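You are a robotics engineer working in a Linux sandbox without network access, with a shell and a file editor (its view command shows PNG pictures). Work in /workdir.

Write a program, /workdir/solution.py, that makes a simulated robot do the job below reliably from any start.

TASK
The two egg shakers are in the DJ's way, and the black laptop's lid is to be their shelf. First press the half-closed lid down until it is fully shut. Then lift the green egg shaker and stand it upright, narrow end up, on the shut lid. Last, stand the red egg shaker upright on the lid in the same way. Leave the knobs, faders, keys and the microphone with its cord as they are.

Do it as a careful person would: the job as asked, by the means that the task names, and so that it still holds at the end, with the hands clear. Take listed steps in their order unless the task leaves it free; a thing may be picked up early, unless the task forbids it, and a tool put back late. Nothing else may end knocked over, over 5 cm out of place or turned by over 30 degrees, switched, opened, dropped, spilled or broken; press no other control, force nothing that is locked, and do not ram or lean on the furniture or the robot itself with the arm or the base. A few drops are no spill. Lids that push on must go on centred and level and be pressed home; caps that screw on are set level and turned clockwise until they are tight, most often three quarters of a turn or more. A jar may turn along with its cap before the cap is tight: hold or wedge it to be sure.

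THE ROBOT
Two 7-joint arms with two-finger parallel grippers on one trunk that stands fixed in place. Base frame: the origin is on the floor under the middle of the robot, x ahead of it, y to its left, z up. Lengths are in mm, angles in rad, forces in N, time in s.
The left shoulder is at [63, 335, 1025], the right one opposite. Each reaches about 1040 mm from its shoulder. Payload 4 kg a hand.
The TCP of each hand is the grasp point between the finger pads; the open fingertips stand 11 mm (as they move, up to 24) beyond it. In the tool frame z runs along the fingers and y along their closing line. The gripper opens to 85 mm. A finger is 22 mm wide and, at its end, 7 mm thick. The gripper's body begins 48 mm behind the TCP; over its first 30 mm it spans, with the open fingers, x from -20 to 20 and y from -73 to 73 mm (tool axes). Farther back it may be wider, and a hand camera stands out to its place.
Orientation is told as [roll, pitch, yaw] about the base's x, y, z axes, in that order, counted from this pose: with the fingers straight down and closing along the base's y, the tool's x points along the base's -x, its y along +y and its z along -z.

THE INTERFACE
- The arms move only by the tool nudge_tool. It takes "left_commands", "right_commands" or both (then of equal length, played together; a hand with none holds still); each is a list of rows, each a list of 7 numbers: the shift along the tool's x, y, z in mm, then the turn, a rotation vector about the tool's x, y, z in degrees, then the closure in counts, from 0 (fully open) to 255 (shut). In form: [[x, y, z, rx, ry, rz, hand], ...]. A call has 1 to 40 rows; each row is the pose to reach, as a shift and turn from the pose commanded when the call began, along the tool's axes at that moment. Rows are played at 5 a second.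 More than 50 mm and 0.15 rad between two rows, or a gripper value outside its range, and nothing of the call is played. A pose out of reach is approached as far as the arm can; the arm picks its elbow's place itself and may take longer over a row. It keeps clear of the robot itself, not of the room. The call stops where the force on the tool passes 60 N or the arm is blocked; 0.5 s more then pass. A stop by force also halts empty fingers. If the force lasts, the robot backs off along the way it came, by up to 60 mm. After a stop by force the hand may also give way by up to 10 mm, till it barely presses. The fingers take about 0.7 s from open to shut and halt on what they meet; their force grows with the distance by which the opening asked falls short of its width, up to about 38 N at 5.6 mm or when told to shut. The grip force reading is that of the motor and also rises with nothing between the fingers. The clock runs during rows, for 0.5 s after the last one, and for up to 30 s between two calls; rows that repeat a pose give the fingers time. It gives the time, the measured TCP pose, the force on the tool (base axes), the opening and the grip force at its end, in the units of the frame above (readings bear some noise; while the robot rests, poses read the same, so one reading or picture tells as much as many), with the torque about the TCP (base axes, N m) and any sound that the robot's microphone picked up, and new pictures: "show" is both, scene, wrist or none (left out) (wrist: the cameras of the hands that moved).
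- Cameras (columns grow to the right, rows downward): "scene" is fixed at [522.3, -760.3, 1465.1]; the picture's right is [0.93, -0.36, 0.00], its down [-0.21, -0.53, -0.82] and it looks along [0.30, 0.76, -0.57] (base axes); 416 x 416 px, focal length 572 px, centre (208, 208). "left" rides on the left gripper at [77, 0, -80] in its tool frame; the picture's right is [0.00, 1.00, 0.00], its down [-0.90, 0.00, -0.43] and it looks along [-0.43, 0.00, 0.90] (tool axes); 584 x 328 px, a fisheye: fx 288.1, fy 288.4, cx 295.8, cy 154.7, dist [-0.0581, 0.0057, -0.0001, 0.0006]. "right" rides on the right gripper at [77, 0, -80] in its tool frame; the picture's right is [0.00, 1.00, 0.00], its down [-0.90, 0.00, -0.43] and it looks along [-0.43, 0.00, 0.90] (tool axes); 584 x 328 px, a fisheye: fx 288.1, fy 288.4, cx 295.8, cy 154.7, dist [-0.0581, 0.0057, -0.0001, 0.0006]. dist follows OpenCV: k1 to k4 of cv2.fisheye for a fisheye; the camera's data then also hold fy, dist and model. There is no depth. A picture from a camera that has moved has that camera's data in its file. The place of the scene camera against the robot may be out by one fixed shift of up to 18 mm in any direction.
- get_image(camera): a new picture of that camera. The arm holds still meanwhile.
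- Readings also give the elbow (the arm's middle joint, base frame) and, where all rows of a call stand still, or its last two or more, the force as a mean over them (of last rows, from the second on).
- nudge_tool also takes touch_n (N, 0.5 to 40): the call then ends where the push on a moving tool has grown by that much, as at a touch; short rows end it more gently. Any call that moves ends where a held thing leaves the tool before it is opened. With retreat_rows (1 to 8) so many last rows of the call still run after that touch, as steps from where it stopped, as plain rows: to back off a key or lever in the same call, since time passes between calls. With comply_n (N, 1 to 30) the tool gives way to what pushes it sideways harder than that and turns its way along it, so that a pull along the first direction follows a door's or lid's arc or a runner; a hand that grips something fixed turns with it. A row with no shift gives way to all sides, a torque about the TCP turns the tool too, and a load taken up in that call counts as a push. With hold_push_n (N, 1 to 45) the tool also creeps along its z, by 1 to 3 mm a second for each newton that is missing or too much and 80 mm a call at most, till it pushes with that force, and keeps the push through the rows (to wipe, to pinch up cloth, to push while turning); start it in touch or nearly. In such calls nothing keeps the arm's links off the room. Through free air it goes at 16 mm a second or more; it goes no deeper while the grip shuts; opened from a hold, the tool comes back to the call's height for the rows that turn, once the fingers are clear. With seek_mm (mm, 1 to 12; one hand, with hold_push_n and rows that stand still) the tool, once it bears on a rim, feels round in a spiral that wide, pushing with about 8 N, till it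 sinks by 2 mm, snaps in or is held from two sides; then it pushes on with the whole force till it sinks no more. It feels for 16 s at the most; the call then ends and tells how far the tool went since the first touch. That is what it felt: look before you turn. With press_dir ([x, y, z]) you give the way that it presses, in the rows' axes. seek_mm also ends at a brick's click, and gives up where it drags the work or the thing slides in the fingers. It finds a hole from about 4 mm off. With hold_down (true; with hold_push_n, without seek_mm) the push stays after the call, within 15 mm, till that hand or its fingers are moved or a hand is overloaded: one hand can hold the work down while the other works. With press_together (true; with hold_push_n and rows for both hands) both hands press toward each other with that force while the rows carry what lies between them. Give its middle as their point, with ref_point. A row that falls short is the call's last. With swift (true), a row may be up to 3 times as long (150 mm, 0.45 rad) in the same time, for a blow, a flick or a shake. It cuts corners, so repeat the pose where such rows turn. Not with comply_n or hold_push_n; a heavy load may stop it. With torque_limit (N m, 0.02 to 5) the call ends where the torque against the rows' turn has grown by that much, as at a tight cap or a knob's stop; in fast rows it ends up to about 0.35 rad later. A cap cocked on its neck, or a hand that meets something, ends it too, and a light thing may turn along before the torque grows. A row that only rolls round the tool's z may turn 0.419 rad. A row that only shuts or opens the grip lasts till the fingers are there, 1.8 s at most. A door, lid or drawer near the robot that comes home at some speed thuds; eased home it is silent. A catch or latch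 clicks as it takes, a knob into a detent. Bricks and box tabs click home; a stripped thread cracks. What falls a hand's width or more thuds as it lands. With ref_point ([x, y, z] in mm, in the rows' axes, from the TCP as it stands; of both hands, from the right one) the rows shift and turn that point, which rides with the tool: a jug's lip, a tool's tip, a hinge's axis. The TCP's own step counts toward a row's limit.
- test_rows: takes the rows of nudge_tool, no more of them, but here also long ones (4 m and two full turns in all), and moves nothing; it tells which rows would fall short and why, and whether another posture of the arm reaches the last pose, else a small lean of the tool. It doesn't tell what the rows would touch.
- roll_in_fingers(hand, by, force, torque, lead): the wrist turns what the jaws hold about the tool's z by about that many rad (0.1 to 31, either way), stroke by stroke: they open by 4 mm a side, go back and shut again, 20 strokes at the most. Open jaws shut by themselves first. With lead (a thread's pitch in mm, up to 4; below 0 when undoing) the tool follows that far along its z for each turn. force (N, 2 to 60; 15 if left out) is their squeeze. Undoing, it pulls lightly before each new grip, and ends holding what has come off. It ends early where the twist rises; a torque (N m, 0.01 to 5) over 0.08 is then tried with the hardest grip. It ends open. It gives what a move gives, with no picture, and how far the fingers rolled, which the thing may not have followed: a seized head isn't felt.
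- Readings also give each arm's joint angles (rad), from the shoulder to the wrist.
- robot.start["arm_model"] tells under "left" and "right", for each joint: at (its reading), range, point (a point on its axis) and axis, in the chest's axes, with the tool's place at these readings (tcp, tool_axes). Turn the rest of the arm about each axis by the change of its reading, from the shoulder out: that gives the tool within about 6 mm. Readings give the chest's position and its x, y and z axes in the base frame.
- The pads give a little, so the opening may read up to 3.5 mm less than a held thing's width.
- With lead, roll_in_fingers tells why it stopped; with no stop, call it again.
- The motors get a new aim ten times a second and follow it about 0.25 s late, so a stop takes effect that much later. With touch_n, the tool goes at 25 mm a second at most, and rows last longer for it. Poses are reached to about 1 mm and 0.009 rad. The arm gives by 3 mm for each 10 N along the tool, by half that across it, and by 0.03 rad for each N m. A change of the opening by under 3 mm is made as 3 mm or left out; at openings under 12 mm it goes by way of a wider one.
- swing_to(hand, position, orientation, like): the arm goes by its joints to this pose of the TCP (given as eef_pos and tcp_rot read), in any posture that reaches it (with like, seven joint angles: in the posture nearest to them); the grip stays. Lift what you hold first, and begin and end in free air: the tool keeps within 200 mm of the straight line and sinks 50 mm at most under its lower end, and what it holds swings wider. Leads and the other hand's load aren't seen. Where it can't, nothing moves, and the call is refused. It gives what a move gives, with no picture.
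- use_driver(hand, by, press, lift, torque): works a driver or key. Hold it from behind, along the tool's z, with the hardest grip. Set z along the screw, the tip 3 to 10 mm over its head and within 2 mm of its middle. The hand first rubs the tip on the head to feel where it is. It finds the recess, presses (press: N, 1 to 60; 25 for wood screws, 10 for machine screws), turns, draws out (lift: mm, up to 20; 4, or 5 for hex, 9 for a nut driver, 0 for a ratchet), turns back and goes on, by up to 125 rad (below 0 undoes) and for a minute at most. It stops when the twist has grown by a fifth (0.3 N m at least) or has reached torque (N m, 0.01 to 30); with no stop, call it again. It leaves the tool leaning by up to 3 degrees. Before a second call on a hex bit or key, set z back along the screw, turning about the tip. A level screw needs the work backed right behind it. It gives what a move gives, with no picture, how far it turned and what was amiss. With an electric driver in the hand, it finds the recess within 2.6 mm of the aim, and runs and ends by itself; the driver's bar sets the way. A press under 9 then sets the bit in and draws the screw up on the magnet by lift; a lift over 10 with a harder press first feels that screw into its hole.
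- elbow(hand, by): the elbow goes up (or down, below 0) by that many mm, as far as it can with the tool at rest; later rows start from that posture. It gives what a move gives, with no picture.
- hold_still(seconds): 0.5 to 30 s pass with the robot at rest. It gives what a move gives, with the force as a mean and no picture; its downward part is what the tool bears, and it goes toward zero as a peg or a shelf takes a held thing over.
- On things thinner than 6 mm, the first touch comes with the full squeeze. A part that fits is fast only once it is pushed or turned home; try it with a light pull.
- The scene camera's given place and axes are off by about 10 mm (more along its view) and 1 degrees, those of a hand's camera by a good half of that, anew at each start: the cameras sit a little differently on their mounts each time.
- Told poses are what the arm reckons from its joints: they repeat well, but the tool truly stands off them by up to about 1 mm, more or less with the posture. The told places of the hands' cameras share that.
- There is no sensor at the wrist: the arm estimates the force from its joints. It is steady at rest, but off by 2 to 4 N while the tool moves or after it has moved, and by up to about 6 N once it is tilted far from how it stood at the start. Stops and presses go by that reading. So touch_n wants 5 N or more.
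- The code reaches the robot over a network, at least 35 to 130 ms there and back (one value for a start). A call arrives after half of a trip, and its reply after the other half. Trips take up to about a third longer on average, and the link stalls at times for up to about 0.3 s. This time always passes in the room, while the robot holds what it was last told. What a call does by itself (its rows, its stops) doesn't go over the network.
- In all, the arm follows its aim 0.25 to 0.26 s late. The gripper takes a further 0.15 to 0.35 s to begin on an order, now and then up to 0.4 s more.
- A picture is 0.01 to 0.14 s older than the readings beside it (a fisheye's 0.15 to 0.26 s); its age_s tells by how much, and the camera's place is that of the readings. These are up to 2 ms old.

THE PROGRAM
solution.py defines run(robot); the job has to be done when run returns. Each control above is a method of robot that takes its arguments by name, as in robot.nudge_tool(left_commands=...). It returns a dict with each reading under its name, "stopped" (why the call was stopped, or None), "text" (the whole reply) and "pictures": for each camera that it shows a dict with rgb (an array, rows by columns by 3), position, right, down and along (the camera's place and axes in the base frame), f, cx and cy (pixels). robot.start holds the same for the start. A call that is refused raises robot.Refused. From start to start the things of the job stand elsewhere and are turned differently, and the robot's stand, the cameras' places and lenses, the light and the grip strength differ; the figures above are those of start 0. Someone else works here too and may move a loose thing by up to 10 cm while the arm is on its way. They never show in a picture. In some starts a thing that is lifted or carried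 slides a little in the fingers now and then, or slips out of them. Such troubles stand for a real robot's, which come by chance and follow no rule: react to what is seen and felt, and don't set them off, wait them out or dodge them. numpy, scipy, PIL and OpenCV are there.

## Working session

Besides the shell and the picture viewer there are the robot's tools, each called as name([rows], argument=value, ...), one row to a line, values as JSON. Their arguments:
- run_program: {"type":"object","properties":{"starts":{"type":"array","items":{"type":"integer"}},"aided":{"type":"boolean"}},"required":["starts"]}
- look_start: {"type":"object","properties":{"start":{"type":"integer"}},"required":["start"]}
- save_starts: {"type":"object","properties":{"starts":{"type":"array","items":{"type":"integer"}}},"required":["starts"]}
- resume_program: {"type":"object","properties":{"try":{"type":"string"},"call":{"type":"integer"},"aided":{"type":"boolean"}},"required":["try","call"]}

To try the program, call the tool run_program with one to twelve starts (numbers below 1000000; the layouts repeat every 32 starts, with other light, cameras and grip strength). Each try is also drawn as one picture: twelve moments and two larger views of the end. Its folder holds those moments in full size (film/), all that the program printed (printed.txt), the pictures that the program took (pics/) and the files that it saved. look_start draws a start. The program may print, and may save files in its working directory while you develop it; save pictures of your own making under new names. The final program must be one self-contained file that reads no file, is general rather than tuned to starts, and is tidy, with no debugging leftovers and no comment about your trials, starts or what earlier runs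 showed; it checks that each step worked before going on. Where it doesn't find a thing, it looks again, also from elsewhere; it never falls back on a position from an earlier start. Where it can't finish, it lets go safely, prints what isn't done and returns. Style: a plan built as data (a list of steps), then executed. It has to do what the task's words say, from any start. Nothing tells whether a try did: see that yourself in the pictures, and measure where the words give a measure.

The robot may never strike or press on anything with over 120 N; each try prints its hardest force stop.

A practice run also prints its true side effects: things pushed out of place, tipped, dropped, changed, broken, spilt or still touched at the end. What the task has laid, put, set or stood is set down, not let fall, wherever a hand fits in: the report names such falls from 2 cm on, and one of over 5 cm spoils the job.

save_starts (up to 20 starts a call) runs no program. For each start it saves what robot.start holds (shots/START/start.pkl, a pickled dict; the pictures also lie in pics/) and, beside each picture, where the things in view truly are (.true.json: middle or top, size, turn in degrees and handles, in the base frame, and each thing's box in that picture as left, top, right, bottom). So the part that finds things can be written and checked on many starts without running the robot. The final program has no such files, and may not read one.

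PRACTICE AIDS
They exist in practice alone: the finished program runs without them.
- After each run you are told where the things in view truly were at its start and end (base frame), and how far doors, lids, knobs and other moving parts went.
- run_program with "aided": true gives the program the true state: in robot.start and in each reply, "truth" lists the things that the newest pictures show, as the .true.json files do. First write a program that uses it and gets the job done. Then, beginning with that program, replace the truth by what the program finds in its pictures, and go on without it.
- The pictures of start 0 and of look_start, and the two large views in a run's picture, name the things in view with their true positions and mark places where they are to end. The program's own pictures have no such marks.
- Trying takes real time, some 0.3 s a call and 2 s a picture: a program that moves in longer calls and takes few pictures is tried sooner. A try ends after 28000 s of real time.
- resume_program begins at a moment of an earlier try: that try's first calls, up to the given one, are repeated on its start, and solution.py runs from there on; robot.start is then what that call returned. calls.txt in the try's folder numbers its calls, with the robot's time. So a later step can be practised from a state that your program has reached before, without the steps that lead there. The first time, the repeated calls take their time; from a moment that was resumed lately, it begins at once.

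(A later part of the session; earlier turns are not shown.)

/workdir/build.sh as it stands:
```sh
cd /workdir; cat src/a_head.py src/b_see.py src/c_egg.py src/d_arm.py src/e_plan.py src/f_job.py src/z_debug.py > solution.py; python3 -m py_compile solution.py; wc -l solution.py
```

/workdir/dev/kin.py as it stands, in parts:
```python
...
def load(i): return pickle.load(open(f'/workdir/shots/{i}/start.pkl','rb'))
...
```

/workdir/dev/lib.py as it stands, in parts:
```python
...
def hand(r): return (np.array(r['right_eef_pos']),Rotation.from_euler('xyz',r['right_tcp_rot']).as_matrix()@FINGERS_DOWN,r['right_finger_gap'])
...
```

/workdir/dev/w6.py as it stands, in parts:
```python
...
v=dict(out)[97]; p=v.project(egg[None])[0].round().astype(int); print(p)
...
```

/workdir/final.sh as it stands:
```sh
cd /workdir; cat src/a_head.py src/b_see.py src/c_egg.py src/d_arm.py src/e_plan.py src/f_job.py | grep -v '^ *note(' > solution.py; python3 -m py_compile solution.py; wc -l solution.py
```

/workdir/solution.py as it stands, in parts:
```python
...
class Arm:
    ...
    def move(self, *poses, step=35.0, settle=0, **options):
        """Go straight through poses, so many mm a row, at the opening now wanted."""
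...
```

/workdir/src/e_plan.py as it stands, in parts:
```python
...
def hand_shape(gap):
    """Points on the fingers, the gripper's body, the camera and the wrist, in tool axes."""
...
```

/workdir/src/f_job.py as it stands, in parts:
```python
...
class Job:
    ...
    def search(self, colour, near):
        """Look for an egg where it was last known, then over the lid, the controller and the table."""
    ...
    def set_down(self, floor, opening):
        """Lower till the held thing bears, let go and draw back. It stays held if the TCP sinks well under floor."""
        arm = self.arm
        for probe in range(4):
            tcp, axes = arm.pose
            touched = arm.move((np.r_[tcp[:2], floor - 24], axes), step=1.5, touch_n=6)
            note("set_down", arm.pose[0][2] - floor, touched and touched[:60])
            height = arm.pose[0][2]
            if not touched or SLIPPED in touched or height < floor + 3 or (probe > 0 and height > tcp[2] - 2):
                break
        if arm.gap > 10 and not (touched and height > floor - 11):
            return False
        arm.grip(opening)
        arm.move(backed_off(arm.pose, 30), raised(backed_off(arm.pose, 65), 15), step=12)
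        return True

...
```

```bash
cd /workdir && cat > dev/w15.py <<'E'
import pickle,numpy as np,glob,re,sys
rows=[]
for d in sorted(sum([glob.glob('/workdir/runs/'+a+'*') for a in sys.argv[1:]],[])):
    try: L=pickle.load(open(d+'/log.pkl','rb'))
    except: continue
    L=[x for x in L if x[0]!='get_image']; cur=[]
    for i,(n,k,r) in enumerate(L):
        R=k.get('right_commands')
        if R and n=='nudge_tool' and k.get('touch_n') and R[0][6]==255 and r['right_finger_gap']>25:
            m=re.search(r'row (\d+)',r['stopped'] or ''); p=L[i-1][2]
            goal=p['right_eef_pos'][2]-np.linalg.norm(R[-1][:3])+24
            cur.append('r%s d%.1f F%.1f>%.1f'%(m and m.group(1),r['right_eef_pos'][2]-goal,p['right_contact_force'][2],r['right_contact_force'][2]))
        elif cur: rows.append((d[14:],cur)); cur=[]
print(len(rows),'set-downs')
for d,c in rows:
    if len(c)>1: print(d,' | '.join(c))
single=[c[0] for d,c in rows if len(c)==1]; print(len(single),single[:25])
E
python3 dev/w15.py 02 03
```

```text
54 set-downs
021_start2002 r21 d4.5 F-0.8>0.6 | r7 d4.6 F0.6>0.7
022_start2002 r21 d3.4 F-0.3>0.8 | r7 d3.4 F0.8>0.0
022_start2002 r20 d5.4 F-1.4>0.2 | r7 d5.3 F0.2>0.4
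022_start82 r21 d3.7 F-3.0>-1.4 | r6 d3.6 F-1.4>-1.1
022_start82 r20 d4.1 F-1.5>-1.0 | r6 d4.1 F-1.0>-0.6
022_start86 r19 d3.3 F-1.4>1.1 | r7 d3.3 F1.1>1.9
022_start86 r21 d3.8 F-1.4>0.2 | r7 d3.8 F0.2>0.7
027_start118 r21 d3.2 F-0.4>2.2 | r7 d3.2 F2.2>1.7
027_start157 r15 d10.8 F0.3>1.1 | r7 d10.8 F1.1>1.3
027_start159 r19 d3.4 F0.1>3.2 | r5 d3.4 F3.2>3.3
027_start82 r20 d4.2 F-2.3>-1.8 | r6 d3.9 F-1.8>-1.6
027_start82 r20 d5.1 F-1.3>-0.9 | r6 d5.1 F-0.9>-0.8
031_start6 r19 d4.0 F0.2>2.6 | r8 d4.3 F2.6>1.4
032_start205 r18 d4.6 F-1.5>1.3 | r6 d4.6 F1.3>1.1
032_start207 r21 d4.1 F-1.7>-0.3 | r6 d3.8 F-0.3>-0.9
032_start216 r20 d3.1 F-0.6>-0.4 | r4 d3.0 F-0.4>-0.9
033_start205 r19 d3.8 F-0.9>0.2 | r5 d3.8 F0.2>0.0
033_start205 r19 d4.7 F-1.9>0.7 | r6 d4.6 F0.7>0.7
033_start234 r5 d22.1 F-1.5>1.4 | r3 d22.1 F1.4>1.6
033_start234 r15 d8.3 F0.3>1.6 | r4 d8.2 F1.6>1.5
34 ['r20 d3.0 F-1.2>0.6', 'r22 d1.3 F-0.5>1.7', 'r22 d2.6 F0.4>0.8', 'r24 d-2.1 F1.6>1.8', 'r20 d2.1 F1.5>2.1', 'r21 d2.2 F0.7>1.1', 'r21 d2.9 F-0.1>0.4', 'r20 d2.1 F-1.2>2.7', 'r22 d-2.1 F0.4>1.3', 'r18 d0.7 F0.4>2.2', 'r24 d-0.3 F-0.3>-0.2', 'r24 d0.7 F-1.4>-2.3', 'r23 d-0.5 F0.9>2.3', 'r20 d1.7 F0.5>3.4', 'r22 d0.3 F-0.5>1.0', 'r22 d2.5 F-0.1>1.1', 'r23 d0.7 F0.0>1.0', 'r19 d2.3 F-2.5>0.4', 'r21 d1.9 F-2.4>-0.7', 'r21 d1.3 F-0.1>1.5', 'r21 d1.8 F-1.2>0.7', 'r23 d1.5 F-3.0>-2.2', 'r22 d-0.3 F-2.0>0.8', 'r20 d2.5 F-2.2>0.6', 'r22 d0.2 F-1.6>-0.5']
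```

```bash
cd /workdir && ls runs/033_start234/film; python3 - <<'E'
exec(open('/workdir/dev/lib.py').read())
import cv2
L=pickle.load(open('/workdir/runs/033_start234/log.pkl','rb'))
for i in (54,56,57,58):
    tcp,A,g=hand(L[i-1][2]); P=tcp+hand_shape(g)@A.T
    print(i,tcp,A[:,2],A[:,0],'lowest',P[P[:,2].argmin()])
ims=[L[i-1][2]['pictures']['right']['rgb'] for i in (53,62)]
cv2.imwrite('/tmp/v.png',np.hstack(ims)[:,:,::-1])
print(L[56][1]['right_commands'][:2],len(L[56][1]['right_commands']))
E
```

```text
00_0s.png
01_16s.png
02_37s.png
03_48s.png
04_59s.png
05_74s.png
06_92s.png
07_103s.png
08_115s.png
09_132s.png
10_169s.png
11_189s.png
54 [ 568.6 -605.4  861.7] [ 0.3 -0.1 -1. ] [ 0.9 -0.3  0.3] lowest [ 574.  -580.   836.2]
56 [ 393.8 -562.9  905.6] [ 0.3 -0.2 -0.9] [ 0.8 -0.5  0.3] lowest [ 377.3 -582.7  880.1]
57 [ 394.7 -562.4  902.7] [ 0.3 -0.2 -0.9] [ 0.8 -0.5  0.3] lowest [ 378.2 -582.2  877.1]
58 [ 393.8 -562.7  902.7] [ 0.3 -0.2 -0.9] [ 0.8 -0.5  0.3] lowest [ 377.4 -582.5  877.1]
[[-0.5109614017324611, 0.02651197673326705, 1.3951992832606108, 0.0, 0.0, 0.0, 255.0], [-1.0219228034649612, 0.053023953466536135, 2.7903985665213282, 0.0, 0.0, 0.0, 255.0]] 33
```

View /tmp/v.png

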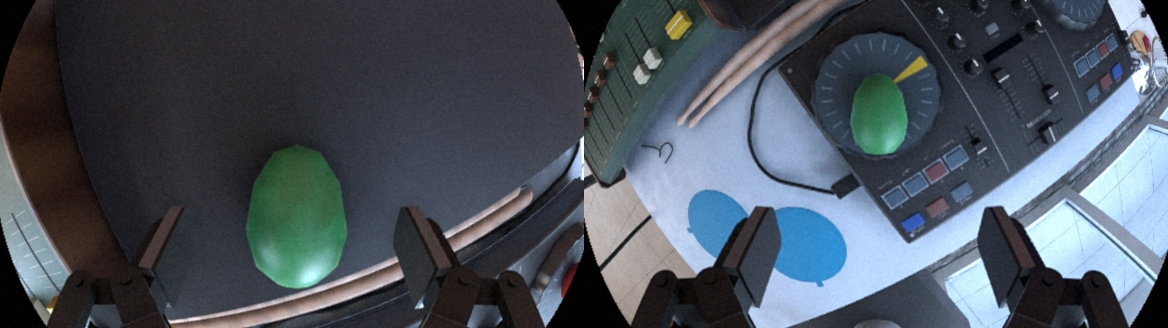

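```bash
cd /workdir && python3 - <<'E'
p='src/f_job.py'; s=open(p).read()
s=s.replace('''            touched = arm.move((np.r_[tcp[:2], floor - 24], axes), step=1.5, touch_n=6)
''','''            doubtful = probe > 0 and tcp[2] > floor + 7  # a touch this high up may be an error of the force reading
            touched = arm.move((np.r_[tcp[:2], floor - 24], axes), step=1.5, touch_n=12 if doubtful else 6)
''')
open(p,'w').write(s)
E
sh build.sh; grep -n "^DROP" solution.py; cat src/b_see.py
```

```text
1150 solution.py
1122:DROP = False

# ---------------------------------------------------------------- pictures

def sample(image, pixels):
    return map_coordinates(image, [pixels[..., 1], pixels[..., 0]], order=1, mode="nearest")


class View:
    """One picture with its camera's lens and place, and the hand that shows in it."""

    def __init__(self, picture, hand=None, mount=np.zeros(6)):
        self.rgb = np.ascontiguousarray(picture["rgb"])
        self.focal = np.array([picture["f"], picture.get("fy", picture["f"])], float)
        self.centre = np.array([picture["cx"], picture["cy"]], float) - 0.5
        self.dist = np.array(picture["dist"], float) if picture.get("model") == "fisheye" else None
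        self.told_at = np.array(picture["position"], float)
        told = np.array([picture[key] for key in ("right", "down", "along")]).T
        self.told_axes = Rotation.from_matrix(told).as_matrix()
        self.hand = hand
        self.remount(mount)

    def remount(self, mount):
        self.at = self.told_at + self.told_axes @ mount[:3]
        self.axes = self.told_axes @ Rotation.from_rotvec(mount[3:]).as_matrix()

    def bend(self, angle):
        if self.dist is None:
            return np.tan(angle)
        return angle * np.polyval(np.r_[self.dist[3::-1], 1.0], angle * angle)

    def local_rays(self, pixels):
        xy = (np.asarray(pixels, float) - self.centre) / self.focal
        radius = np.maximum(np.linalg.norm(xy, axis=-1, keepdims=True), 1e-9)
        angles = np.linspace(0, 1.45, 1500)
        angle = np.interp(radius, self.bend(angles), angles)
        return np.concatenate([xy * np.sin(angle) / radius, np.cos(angle)], -1)

    def project(self, points):
        local = (points - self.at) @ self.axes
        radius = np.maximum(np.hypot(local[..., 0], local[..., 1]), 1e-9)
        angle = np.minimum(np.arctan2(radius, local[..., 2]), 1.5)
        return local[..., :2] * (self.bend(angle) / radius)[..., None] * self.focal + self.centre

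    def clear(self, pixels):
        """Which pixels lie well inside the picture and beside the fingers."""
        rays = self.local_rays(pixels)
        size = np.array(self.rgb.shape[1::-1])
        free = np.all((pixels > 1) & (pixels < size - 2), -1) & (rays[..., 2] > 0.5)
        if self.hand is None:
            return free
        tcp, tool, gap = self.hand
        eye, rays = (self.at - tcp) @ tool, rays @ self.axes.T @ tool
        for side in (-11.0, 11.0):
            hit = eye + rays * ((side - eye[0]) / np.minimum(rays[..., :1], -1e-6))
            free &= (hit[..., 2] > finger_reach(gap) + 2) | ((abs(hit[..., 1]) < gap / 2 - 2) & (hit[..., 2] > -40))
        return free


def finger_reach(gap):
    """How far the fingertips stand beyond the TCP at an opening."""
    return np.interp(gap, [0, 20, 40, 60, 75, 85], [24.5, 24.5, 22.5, 19, 14.5, 11])


def calibrate_mount(views):
    """The hand camera's true seat, from the edges of the open finger pads in several pictures."""
    edges = [((11, 43.5, 10), (11, 48, 10), (0, 0, 2)), ((8, 42.5, 10), (-8, 42.5, 10), (0, -1, 0)),
             ((-11, 42.5, 7), (-11, 42.5, -18), (0, -1, 0)), ((11, 49.5, 8.5), (11, 49.5, 2), (0, 1, 0))]
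    points = np.concatenate([np.linspace(start, end, 8) for start, end, _ in edges])
    outward = np.repeat([way for _, _, way in edges], 8, axis=0)
    view, mirror = views[-1], np.array([1, -1, 1])
    tcp, tool, _ = view.hand
    points, outward = np.r_[points, points * mirror] @ tool.T + tcp, np.r_[outward, outward * mirror] @ tool.T
    grey = np.sqrt(np.mean([each.rgb.mean(-1) ** 2 for each in views], 0))
    soft, sharp = (cv2.GaussianBlur(grey, (0, 0), blur) for blur in (1.0, 0.6))

    def contrast(image, moved, width):
        outer, inner = (sample(image, view.project(moved + side * width * outward)) for side in (1, -1))
        return ((outer - inner) / (outer + inner + 10)).mean(-1)

    def as_mount(x):
        return np.r_[x[:3], 0, 0, x[3] / 50]

    def cost(x):
        view.remount(as_mount(x))
        return -contrast(sharp, points, 0.4)

    view.remount(np.zeros(6))
    steps = np.arange(-16, 16.1)
    shifts = np.stack(np.meshgrid(steps, steps, steps[::2]), -1).reshape(-1, 3)
    first = np.r_[shifts[np.argmax(contrast(soft, points - (shifts @ view.axes.T)[:, None], 1.0))], 0]
    simplex = np.r_[[first], first + 0.7 * np.eye(4)]
    best = minimize(cost, first, method="Nelder-Mead", options={"initial_simplex": simplex, "xatol": 0.02})
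    return as_mount(best.x) if -best.fun > 0.05 else None


# ---------------------------------------------------------------- the laptop and the controller

@dataclass
class Slab:
    """A thing that stands on the table: its place, the heading of its long side, a lid's angle."""
    origin: np.ndarray
    yaw: float
    angle: float = 0.0

    def point(self, along, back, height):
        return self.origin + along * level(self.yaw) + back * level(self.yaw + np.pi / 2) + height * UP

    def local(self, points):
        return (points - self.origin) @ np.column_stack([level(self.yaw), level(self.yaw + np.pi / 2), UP])


def placed(poses, table, along, back, height):
    """Points given in a slab's own axes, for many poses (x, y, yaw, ...) at once."""
    x, y, cos, sin = poses[:, :1], poses[:, 1:2], np.cos(poses[:, 2:3]), np.sin(poses[:, 2:3])
    return np.stack(np.broadcast_arrays(x + along * cos - back * sin, y + along * sin + back * cos, table + height), -1)


def on_lid(along, reach, angle):
    """Laptop coordinates of a point on the lid's top, so far from the hinge."""
    back = LID_DEPTH / 2 - reach * np.cos(angle) + LID_THICKNESS * np.sin(angle)
    return along, back, HINGE_HEIGHT + reach * np.sin(angle) + LID_THICKNESS * np.cos(angle)


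def rectangle(left, right, near, far, count):
    """Points round a rectangle and the outward direction at each."""
    share = (np.arange(count) + 0.5) / count
    across, deep = left + share * (right - left), near + share * (far - near)
    sides = [(across, near), (across, far), (left, deep), (right, deep)]
    points = np.concatenate([np.column_stack(np.broadcast_arrays(*side)) for side in sides])
    return points, np.repeat([(0, -1), (0, 1), (-1, 0), (1, 0)], count, axis=0)


class Shades:
    """A view's log brightness, looked up by points in the room; NaN where they don't show."""

    def __init__(self, view):
        self.view = view
        grey = np.log(cv2.GaussianBlur(view.rgb.mean(-1), (0, 0), 0.8) + 6)
        rows, columns = np.indices(grey.shape)
        self.image = np.where(view.clear(np.stack([columns, rows], -1)), grey, np.nan)

    def __call__(self, points):
        return sample(self.image, self.view.project(points))


def best_pose(score, guess, spread):
    """Evolve a crowd of poses toward the highest score, while the edges are probed ever more finely."""
    random = np.random.default_rng(0)
    stride = np.array([0.6, 0.6, 0.004, 0.004])[:len(guess)]
    crowd = guess + spread * random.uniform(-1, 1, (6000, len(guess)))
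    for width in np.geomspace(14, 2.5, 14):
        scores = score(crowd, width)
        elite = crowd[np.argsort(-scores)[:60]]
        children = np.repeat(elite, 12, axis=0)
        crowd = np.r_[elite, children + random.normal(size=children.shape) * width * stride]
    return elite[0], scores.max()


def edge_score(light, dark):
    """The mean step in brightness; a step the wrong way still counts half as an edge."""
    return np.nan_to_num(np.tanh(np.maximum(light - dark, 0.5 * (dark - light)) / 0.25)).mean(-1)


def fit_laptop(views, guess, spread):
    """The laptop's pose and lid angle at which the lid is an evenly dark rectangle, and how well it fits."""
    table, shades = guess.origin[2], [Shades(view) for view in views]
    rim, outward = rectangle(-LID_WIDTH / 2, LID_WIDTH / 2, 0, LID_DEPTH, 10)
    field = np.stack(np.meshgrid(np.linspace(-0.3, 0.3, 4) * LID_WIDTH, np.linspace(0.25, 0.75, 3) * LID_DEPTH), -1)

    def score(poses, width):
        spots = np.r_[rim + width * outward, rim - width * outward, field.reshape(-1, 2)]
        points = placed(poses, table, *on_lid(spots[:, 0], spots[:, 1], np.maximum(poses[:, 3:], 0)))
        total = 0
        for shade in shades:
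            outer, inside = np.split(shade(points), [len(rim)], axis=1)
            tone = np.nansum(inside, 1, keepdims=True) / np.maximum(np.isfinite(inside).sum(1, keepdims=True), 1)
            blotchy = np.nan_to_num(np.minimum(abs(inside - tone) / 0.5, 1), nan=0.2).mean(1)
            total += edge_score(outer, inside[:, :len(rim)]) - blotchy
        return total / len(shades)

    pose, quality = best_pose(score, np.r_[guess.origin[:2], guess.yaw, guess.angle], np.array(spread))
    return Slab(np.r_[pose[:2], table], pose[2], max(pose[3], 0)), quality


def fit_deck(views, guess):
    """The controller's pose, from its dark outline on the table and its two lighter jog wheels."""
    table, shades = guess.origin[2], [Shades(view) for view in views]
    rim, outward = rectangle(-DECK_HALF_WIDTH, DECK_HALF_WIDTH, DECK_FRONT, DECK_BACK, 10)
    spokes = np.tile(level(np.linspace(0, 2 * np.pi, 12, endpoint=False))[:, :2], (2, 1))
    wheels = np.repeat([(-WHEEL_OFFSET, 0), (WHEEL_OFFSET, 0)], 12, axis=0) + WHEEL_RADIUS * spokes
    edge, lighter = np.r_[rim, wheels], np.r_[outward, -spokes]
    height = np.r_[np.full(len(rim), DECK_HEIGHT), np.full(len(wheels), WHEEL_HEIGHT)]

    def score(poses, width):
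        light, dark = (placed(poses, table, *(edge + side * width * lighter).T, height) for side in (1, -1))
        return np.mean([edge_score(shade(light), shade(dark)) for shade in shades], 0)

    pose, quality = best_pose(score, np.r_[guess.origin[:2], guess.yaw], np.array([50, 50, 0.35]))
    return Slab(np.r_[pose[:2], table], pose[2]), quality
```

```bash
cd /workdir && sed -i 's/^DROP = False/DROP = True/' solution.py; grep -n "^DROP" solution.py
```

```text
1122:DROP = True
```

run_program(starts=[234,138])

```text
start 234: the program ran to its end; ended at 159 s after 98 calls; force stops 0; side effects: none; picture: runs/034_start234/film.png
truly, at the start (base frame, mm): laptop lid middle [658.0, -682.0, 885.0], turned to 30.0 degrees (shut 0.0, open 116.0); egg shaker middle [431.0, -562.0, 879.0], turned -166.0 degrees; laptop middle [644.0, -682.0, 810.0], turned -90.0 degrees; egg shaker middle [419.0, -796.0, 879.0], turned -84.0 degrees; controller left pad one middle [315.0, -527.0, 837.0], slid to -0.0 (shut 0.0, open 2.0); mixer channel one pan knob middle [661.0, -218.0, 886.0], turned to 135.0 degrees (shut 0.0, open 270.0); left jog wheel middle [402.0, -566.0, 844.0], turned to -0.0 degrees (shut 0.0, open 360.0); controller left pad two middle [316.0, -549.0, 837.0], slid to -0.0 (shut 0.0, open 2.0); controller left play key middle [284.0, -527.0, 837.0], slid to -0.0 (shut 0.0, open 2.0); mixer channel three fader middle [622.0, -275.0, 880.0], slid to 57.0 (shut 0.0, open 60.0); controller left pad three middle [316.0, -571.0, 837.0], slid to -0.0 (shut 0.0, open 2.0); controller left cue key middle [285.0, -554.0, 837.0], slid to -0.0 (shut 0.0, open 2.0); mixer channel one echo knob middle [684.0, -218.0, 889.0], turned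 to 0.0 degrees (shut 0.0, open 270.0); controller left pad four middle [316.0, -593.0, 837.0], slid to -0.0 (shut 0.0, open 2.0); controller left sync key middle [285.0, -581.0, 837.0], slid to -0.0 (shut 0.0, open 2.0); controller left tempo slider middle [313.0, -615.0, 843.0], slid to 20.0 (shut 0.0, open 40.0)
truly, at the end (base frame, mm): laptop lid middle [642.0, -682.0, 826.0], turned to -0.0 degrees (shut 0.0, open 116.0); egg shaker middle [590.0, -602.0, 857.0], turned -46.0 degrees; laptop middle [644.0, -682.0, 810.0], turned -90.0 degrees; egg shaker middle [590.0, -721.0, 857.0], turned -69.0 degrees; controller left gain knob middle [452.0, -645.0, 846.0], turned to 135.0 degrees (shut 0.0, open 270.0); controller left treble knob middle [427.0, -646.0, 846.0], turned to 135.0 degrees (shut 0.0, open 270.0); controller browse knob middle [451.0, -683.0, 845.0], turned to 0.0 degrees (shut 0.0, open 270.0); controller left bass knob middle [402.0, -646.0, 846.0], turned to 135.0 degrees (shut 0.0, open 270.0); controller master knob middle [421.0, -684.0, 846.0], turned to 135.0 degrees (shut 0.0, open 270.0); left jog wheel middle [402.0, -566.0, 844.0], turned to -0.2 degrees (shut 0.0, open 360.0); controller right gain knob middle [453.0, -721.0, 846.0], turned to 135.0 degrees (shut 0.0, open 270.0); controller left filter knob middle [377.0, -646.0, 846.0], turned to 135.0 degrees (shut 0.0, open 270.0); controller right treble knob middle [428.0, -722.0, 846.0], turned to 135.0 degrees (shut 0.0, open 270.0); controller load key middle [397.0, -684.0, 837.0], slid to -0.0 (shut 0.0, open 2.0); controller right bass knob middle [403.0, -722.0, 846.0], turned to 135.0 degrees (shut 0.0, open 270.0); controller left channel fader middle [356.0, -664.0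, 843.0], slid to 40.0 (shut 0.0, open 40.0)
truly, parts that move: laptop lid turns from 0 (shut) to 116 (open) degrees: 30 at the start, -0 to 30 on the way, -0 at the end; controller left pad one slides from 0 (shut) to 2 (open) mm: -0 at the start, -0 to -0 on the way, -0 at the end; mixer channel one pan knob turns from 0 (shut) to 270 (open) degrees: 135 at the start, 135 to 135 on the way, 135 at the end; left jog wheel turns from 0 (shut) to 360 (open) degrees: -0 at the start, -0.3 to -0 on the way, -0.2 at the end; controller left pad two slides from 0 (shut) to 2 (open) mm: -0 at the start, -0 to -0 on the way, -0 at the end; controller left play key slides from 0 (shut) to 2 (open) mm: -0 at the start, -0 to -0 on the way, -0 at the end; mixer channel three fader slides from 0 (shut) to 60 (open) mm: 57 at the start, 57 to 57 on the way, 57 at the end; controller left pad three slides from 0 (shut) to 2 (open) mm: -0 at the start, -0 to -0 on the way, -0 at the end
Done: see that the idle hand is clear.
Done: find the egg shakers and the controller.
Done: press the laptop's lid shut.
The green egg shaker slipped out of the fingers; looking for it.
Done: stand the green egg shaker on the lid.
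Done: stand the red egg shaker on the lid.
Done: check the shelf with the hand clear.

start 138: the program ran to its end; ended at 201 s after 113 calls; force stops 0; side effects: none; picture: runs/034_start138/film.png
truly, at the start (base frame, mm): laptop lid middle [658.0, -682.0, 885.0], turned to 30.0 degrees (shut 0.0, open 116.0); egg shaker middle [431.0, -562.0, 879.0], turned -166.0 degrees; laptop middle [644.0, -682.0, 810.0], turned -90.0 degrees; egg shaker middle [419.0, -796.0, 879.0], turned -84.0 degrees; broadcast microphone middle [305.0, -271.0, 1203.0], turned to -0.0 degrees (shut -40.0, open 30.0); microphone yoke middle [344.0, -277.0, 1234.0], turned to 0.0 degrees (shut -60.0, open 60.0); microphone boom arm middle [506.0, -231.0, 1334.0], turned to -0.0 degrees (shut -22.0, open 25.0); left jog wheel middle [402.0, -566.0, 844.0], turned to -0.0 degrees (shut 0.0, open 360.0); mixer main fader middle [565.0, -463.0, 873.0], slid to -0.0 (shut 0.0, open 60.0); controller left pad one middle [315.0, -527.0, 837.0], slid to -0.0 (shut 0.0, open 2.0); mixer echo return fader middle [565.0, -419.0, 873.0], slid to -0.0 (shut 0.0, open 60.0); controller left pad two middle [316.0, -549.0, 837.0], slid to -0.0 (shut 0.0, open 2.0); controller left pad three middle [316.0, -571.0, 837.0], slid to -0.0 (shut 0.0, open 2.0); mixer monitor fader middle [565.0, -397.0, 873.0], slid to -0.0 (shut 0.0, open 60.0); controller left bass knob middle [402.0, -646.0, 846.0], turned to 135.0 degrees (shut 0.0, open 270.0); controller left treble knob middle [427.0, -646.0, 846.0], turned to 135.0 degrees (shut 0.0, open 270.0)
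truly, at the end (base frame, mm): laptop lid middle [642.0, -682.0, 826.0], turned to -0.0 degrees (shut 0.0, open 116.0); egg shaker middle [588.0, -602.0, 857.0], turned 63.0 degrees; laptop middle [644.0, -682.0, 810.0], turned -90.0 degrees; egg shaker middle [589.0, -721.0, 857.0], turned -69.0 degrees; controller left gain knob middle [452.0, -645.0, 846.0], turned to 135.0 degrees (shut 0.0, open 270.0); controller left treble knob middle [427.0, -646.0, 846.0], turned to 135.0 degrees (shut 0.0, open 270.0); broadcast microphone middle [305.0, -271.0, 1203.0], turned to -0.0 degrees (shut -40.0, open 30.0); controller browse knob middle [451.0, -683.0, 845.0], turned to 0.0 degrees (shut 0.0, open 270.0); controller left bass knob middle [402.0, -646.0, 846.0], turned to 135.0 degrees (shut 0.0, open 270.0); controller master knob middle [421.0, -684.0, 846.0], turned to 135.0 degrees (shut 0.0, open 270.0); microphone yoke middle [344.0, -277.0, 1234.0], turned to 0.0 degrees (shut -60.0, open 60.0); left jog wheel middle [402.0, -566.0, 844.0], turned to 0.6 degrees (shut 0.0, open 360.0); controller right gain knob middle [453.0, -721.0, 846.0], turned to 135.0 degrees (shut 0.0, open 270.0); controller left filter knob middle [377.0, -646.0, 846.0], turned to 135.0 degrees (shut 0.0, open 270.0); controller right treble knob middle [428.0, -722.0, 846.0], turned to 135.0 degrees (shut 0.0, open 270.0); controller load key middle [397.0, -684.0, 837.0], slid to -0.0 (shut 0.0, open 2.0)
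truly, parts that move: laptop lid turns from 0 (shut) to 116 (open) degrees: 30 at the start, -0 to 30 on the way, -0 at the end; broadcast microphone turns from -40 (shut) to 30 (open) degrees: -0 at the start, -0 to -0 on the way, -0 at the end; microphone yoke turns from -60 (shut) to 60 (open) degrees: 0 at the start, 0 to 0 on the way, 0 at the end; microphone boom arm turns from -22 (shut) to 25 (open) degrees: -0 at the start, -0 to -0 on the way, -0 at the end; left jog wheel turns from 0 (shut) to 360 (open) degrees: -0 at the start, -0 to 0.6 on the way, 0.6 at the end; mixer main fader slides from 0 (shut) to 60 (open) mm: -0 at the start, -0 to -0 on the way, -0 at the end; controller left pad one slides from 0 (shut) to 2 (open) mm: -0 at the start, -0 to -0 on the way, -0 at the end; mixer echo return fader slides from 0 (shut) to 60 (open) mm: -0 at the start, -0 to -0 on the way, -0 at the end
Done: see that the idle hand is clear.
Done: find the egg shakers and the controller.
Done: press the laptop's lid shut.
The green egg shaker slipped out of the fingers; looking for it.
Done: stand the green egg shaker on the lid.
Done: stand the red egg shaker on the lid.
Done: check the shelf with the hand clear.
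```

```bash
cd /workdir && python3 dev/brief.py 034; python3 dev/w11.py 034; python3 dev/w15.py 034
```

```text
034_start138 sw31..77 swings 7 deck q0.69 z798.7 lap 31 q0.65 press 30.42 lap 5 q0.46 |g 25/0.0 g40.0 DROP6/11 i0.23/2 |g 110/0.0 g38.9 d0.85 i0.25/2 |g 60/0.0 g38.9 REF d-0.34 i0.24/2 |r 20/0.0 g41.3 d2.65 i0.16/2
034_start234 sw28..71 swings 6 deck q0.71 z798.9 lap 31 q0.59 press 30.17 lap 4 q0.52 |g 25/0.0 c70:31 i0.37/2 |g 20/0.0 g41.0 DROP6/12 i0.35/2 |g 30/0.0 g39.4 d0.99 i0.15/2 |r 20/0.0 g41.3 d2.6 i0.18/2
034_start138 | 87:upper#2sw 99:wrist#61nu 101:wrist#62nu 103:fore#58nu | 72:wrist#40nu 77:wrist#62nu 78:fore#58nu 78:wrist#61nu
034_start234 | 106:upper#2sw 110:fore#36nu 110:fore#38nu 110:fore#40nu | 62:wrist#28nu 63:fore#70nu 66:fore#71nu 67:wrist#30nu
5 set-downs
5 ['r19 d0.9 F-1.6>-0.7', 'r22 d-0.3 F0.9>0.1', 'r20 d2.7 F-1.4>0.4', 'r21 d1.0 F-0.2>1.1', 'r20 d2.6 F-1.1>-0.1']
```

```bash
cd /workdir && sh final.sh && awk 'length>120' solution.py; grep -n -i -E "note\(|DROP|pickle|open\(|truth|debug|start [0-9]" solution.py; python3 -m pyflakes solution.py 2>&1 | head -5; cp solution.py final_v2.py; md5sum solution.py
```

```text
1101 solution.py
772:            drop = egg_extent(-(axes @ transfer.hold.axis)[:, 2])
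773:            undersides = tcp + axes @ transfer.hold.centre - np.outer(drop, UP)
python3.13: No module named pyflakes
2eaf29ddc039492f00362711ae5f440d  solution.py
```

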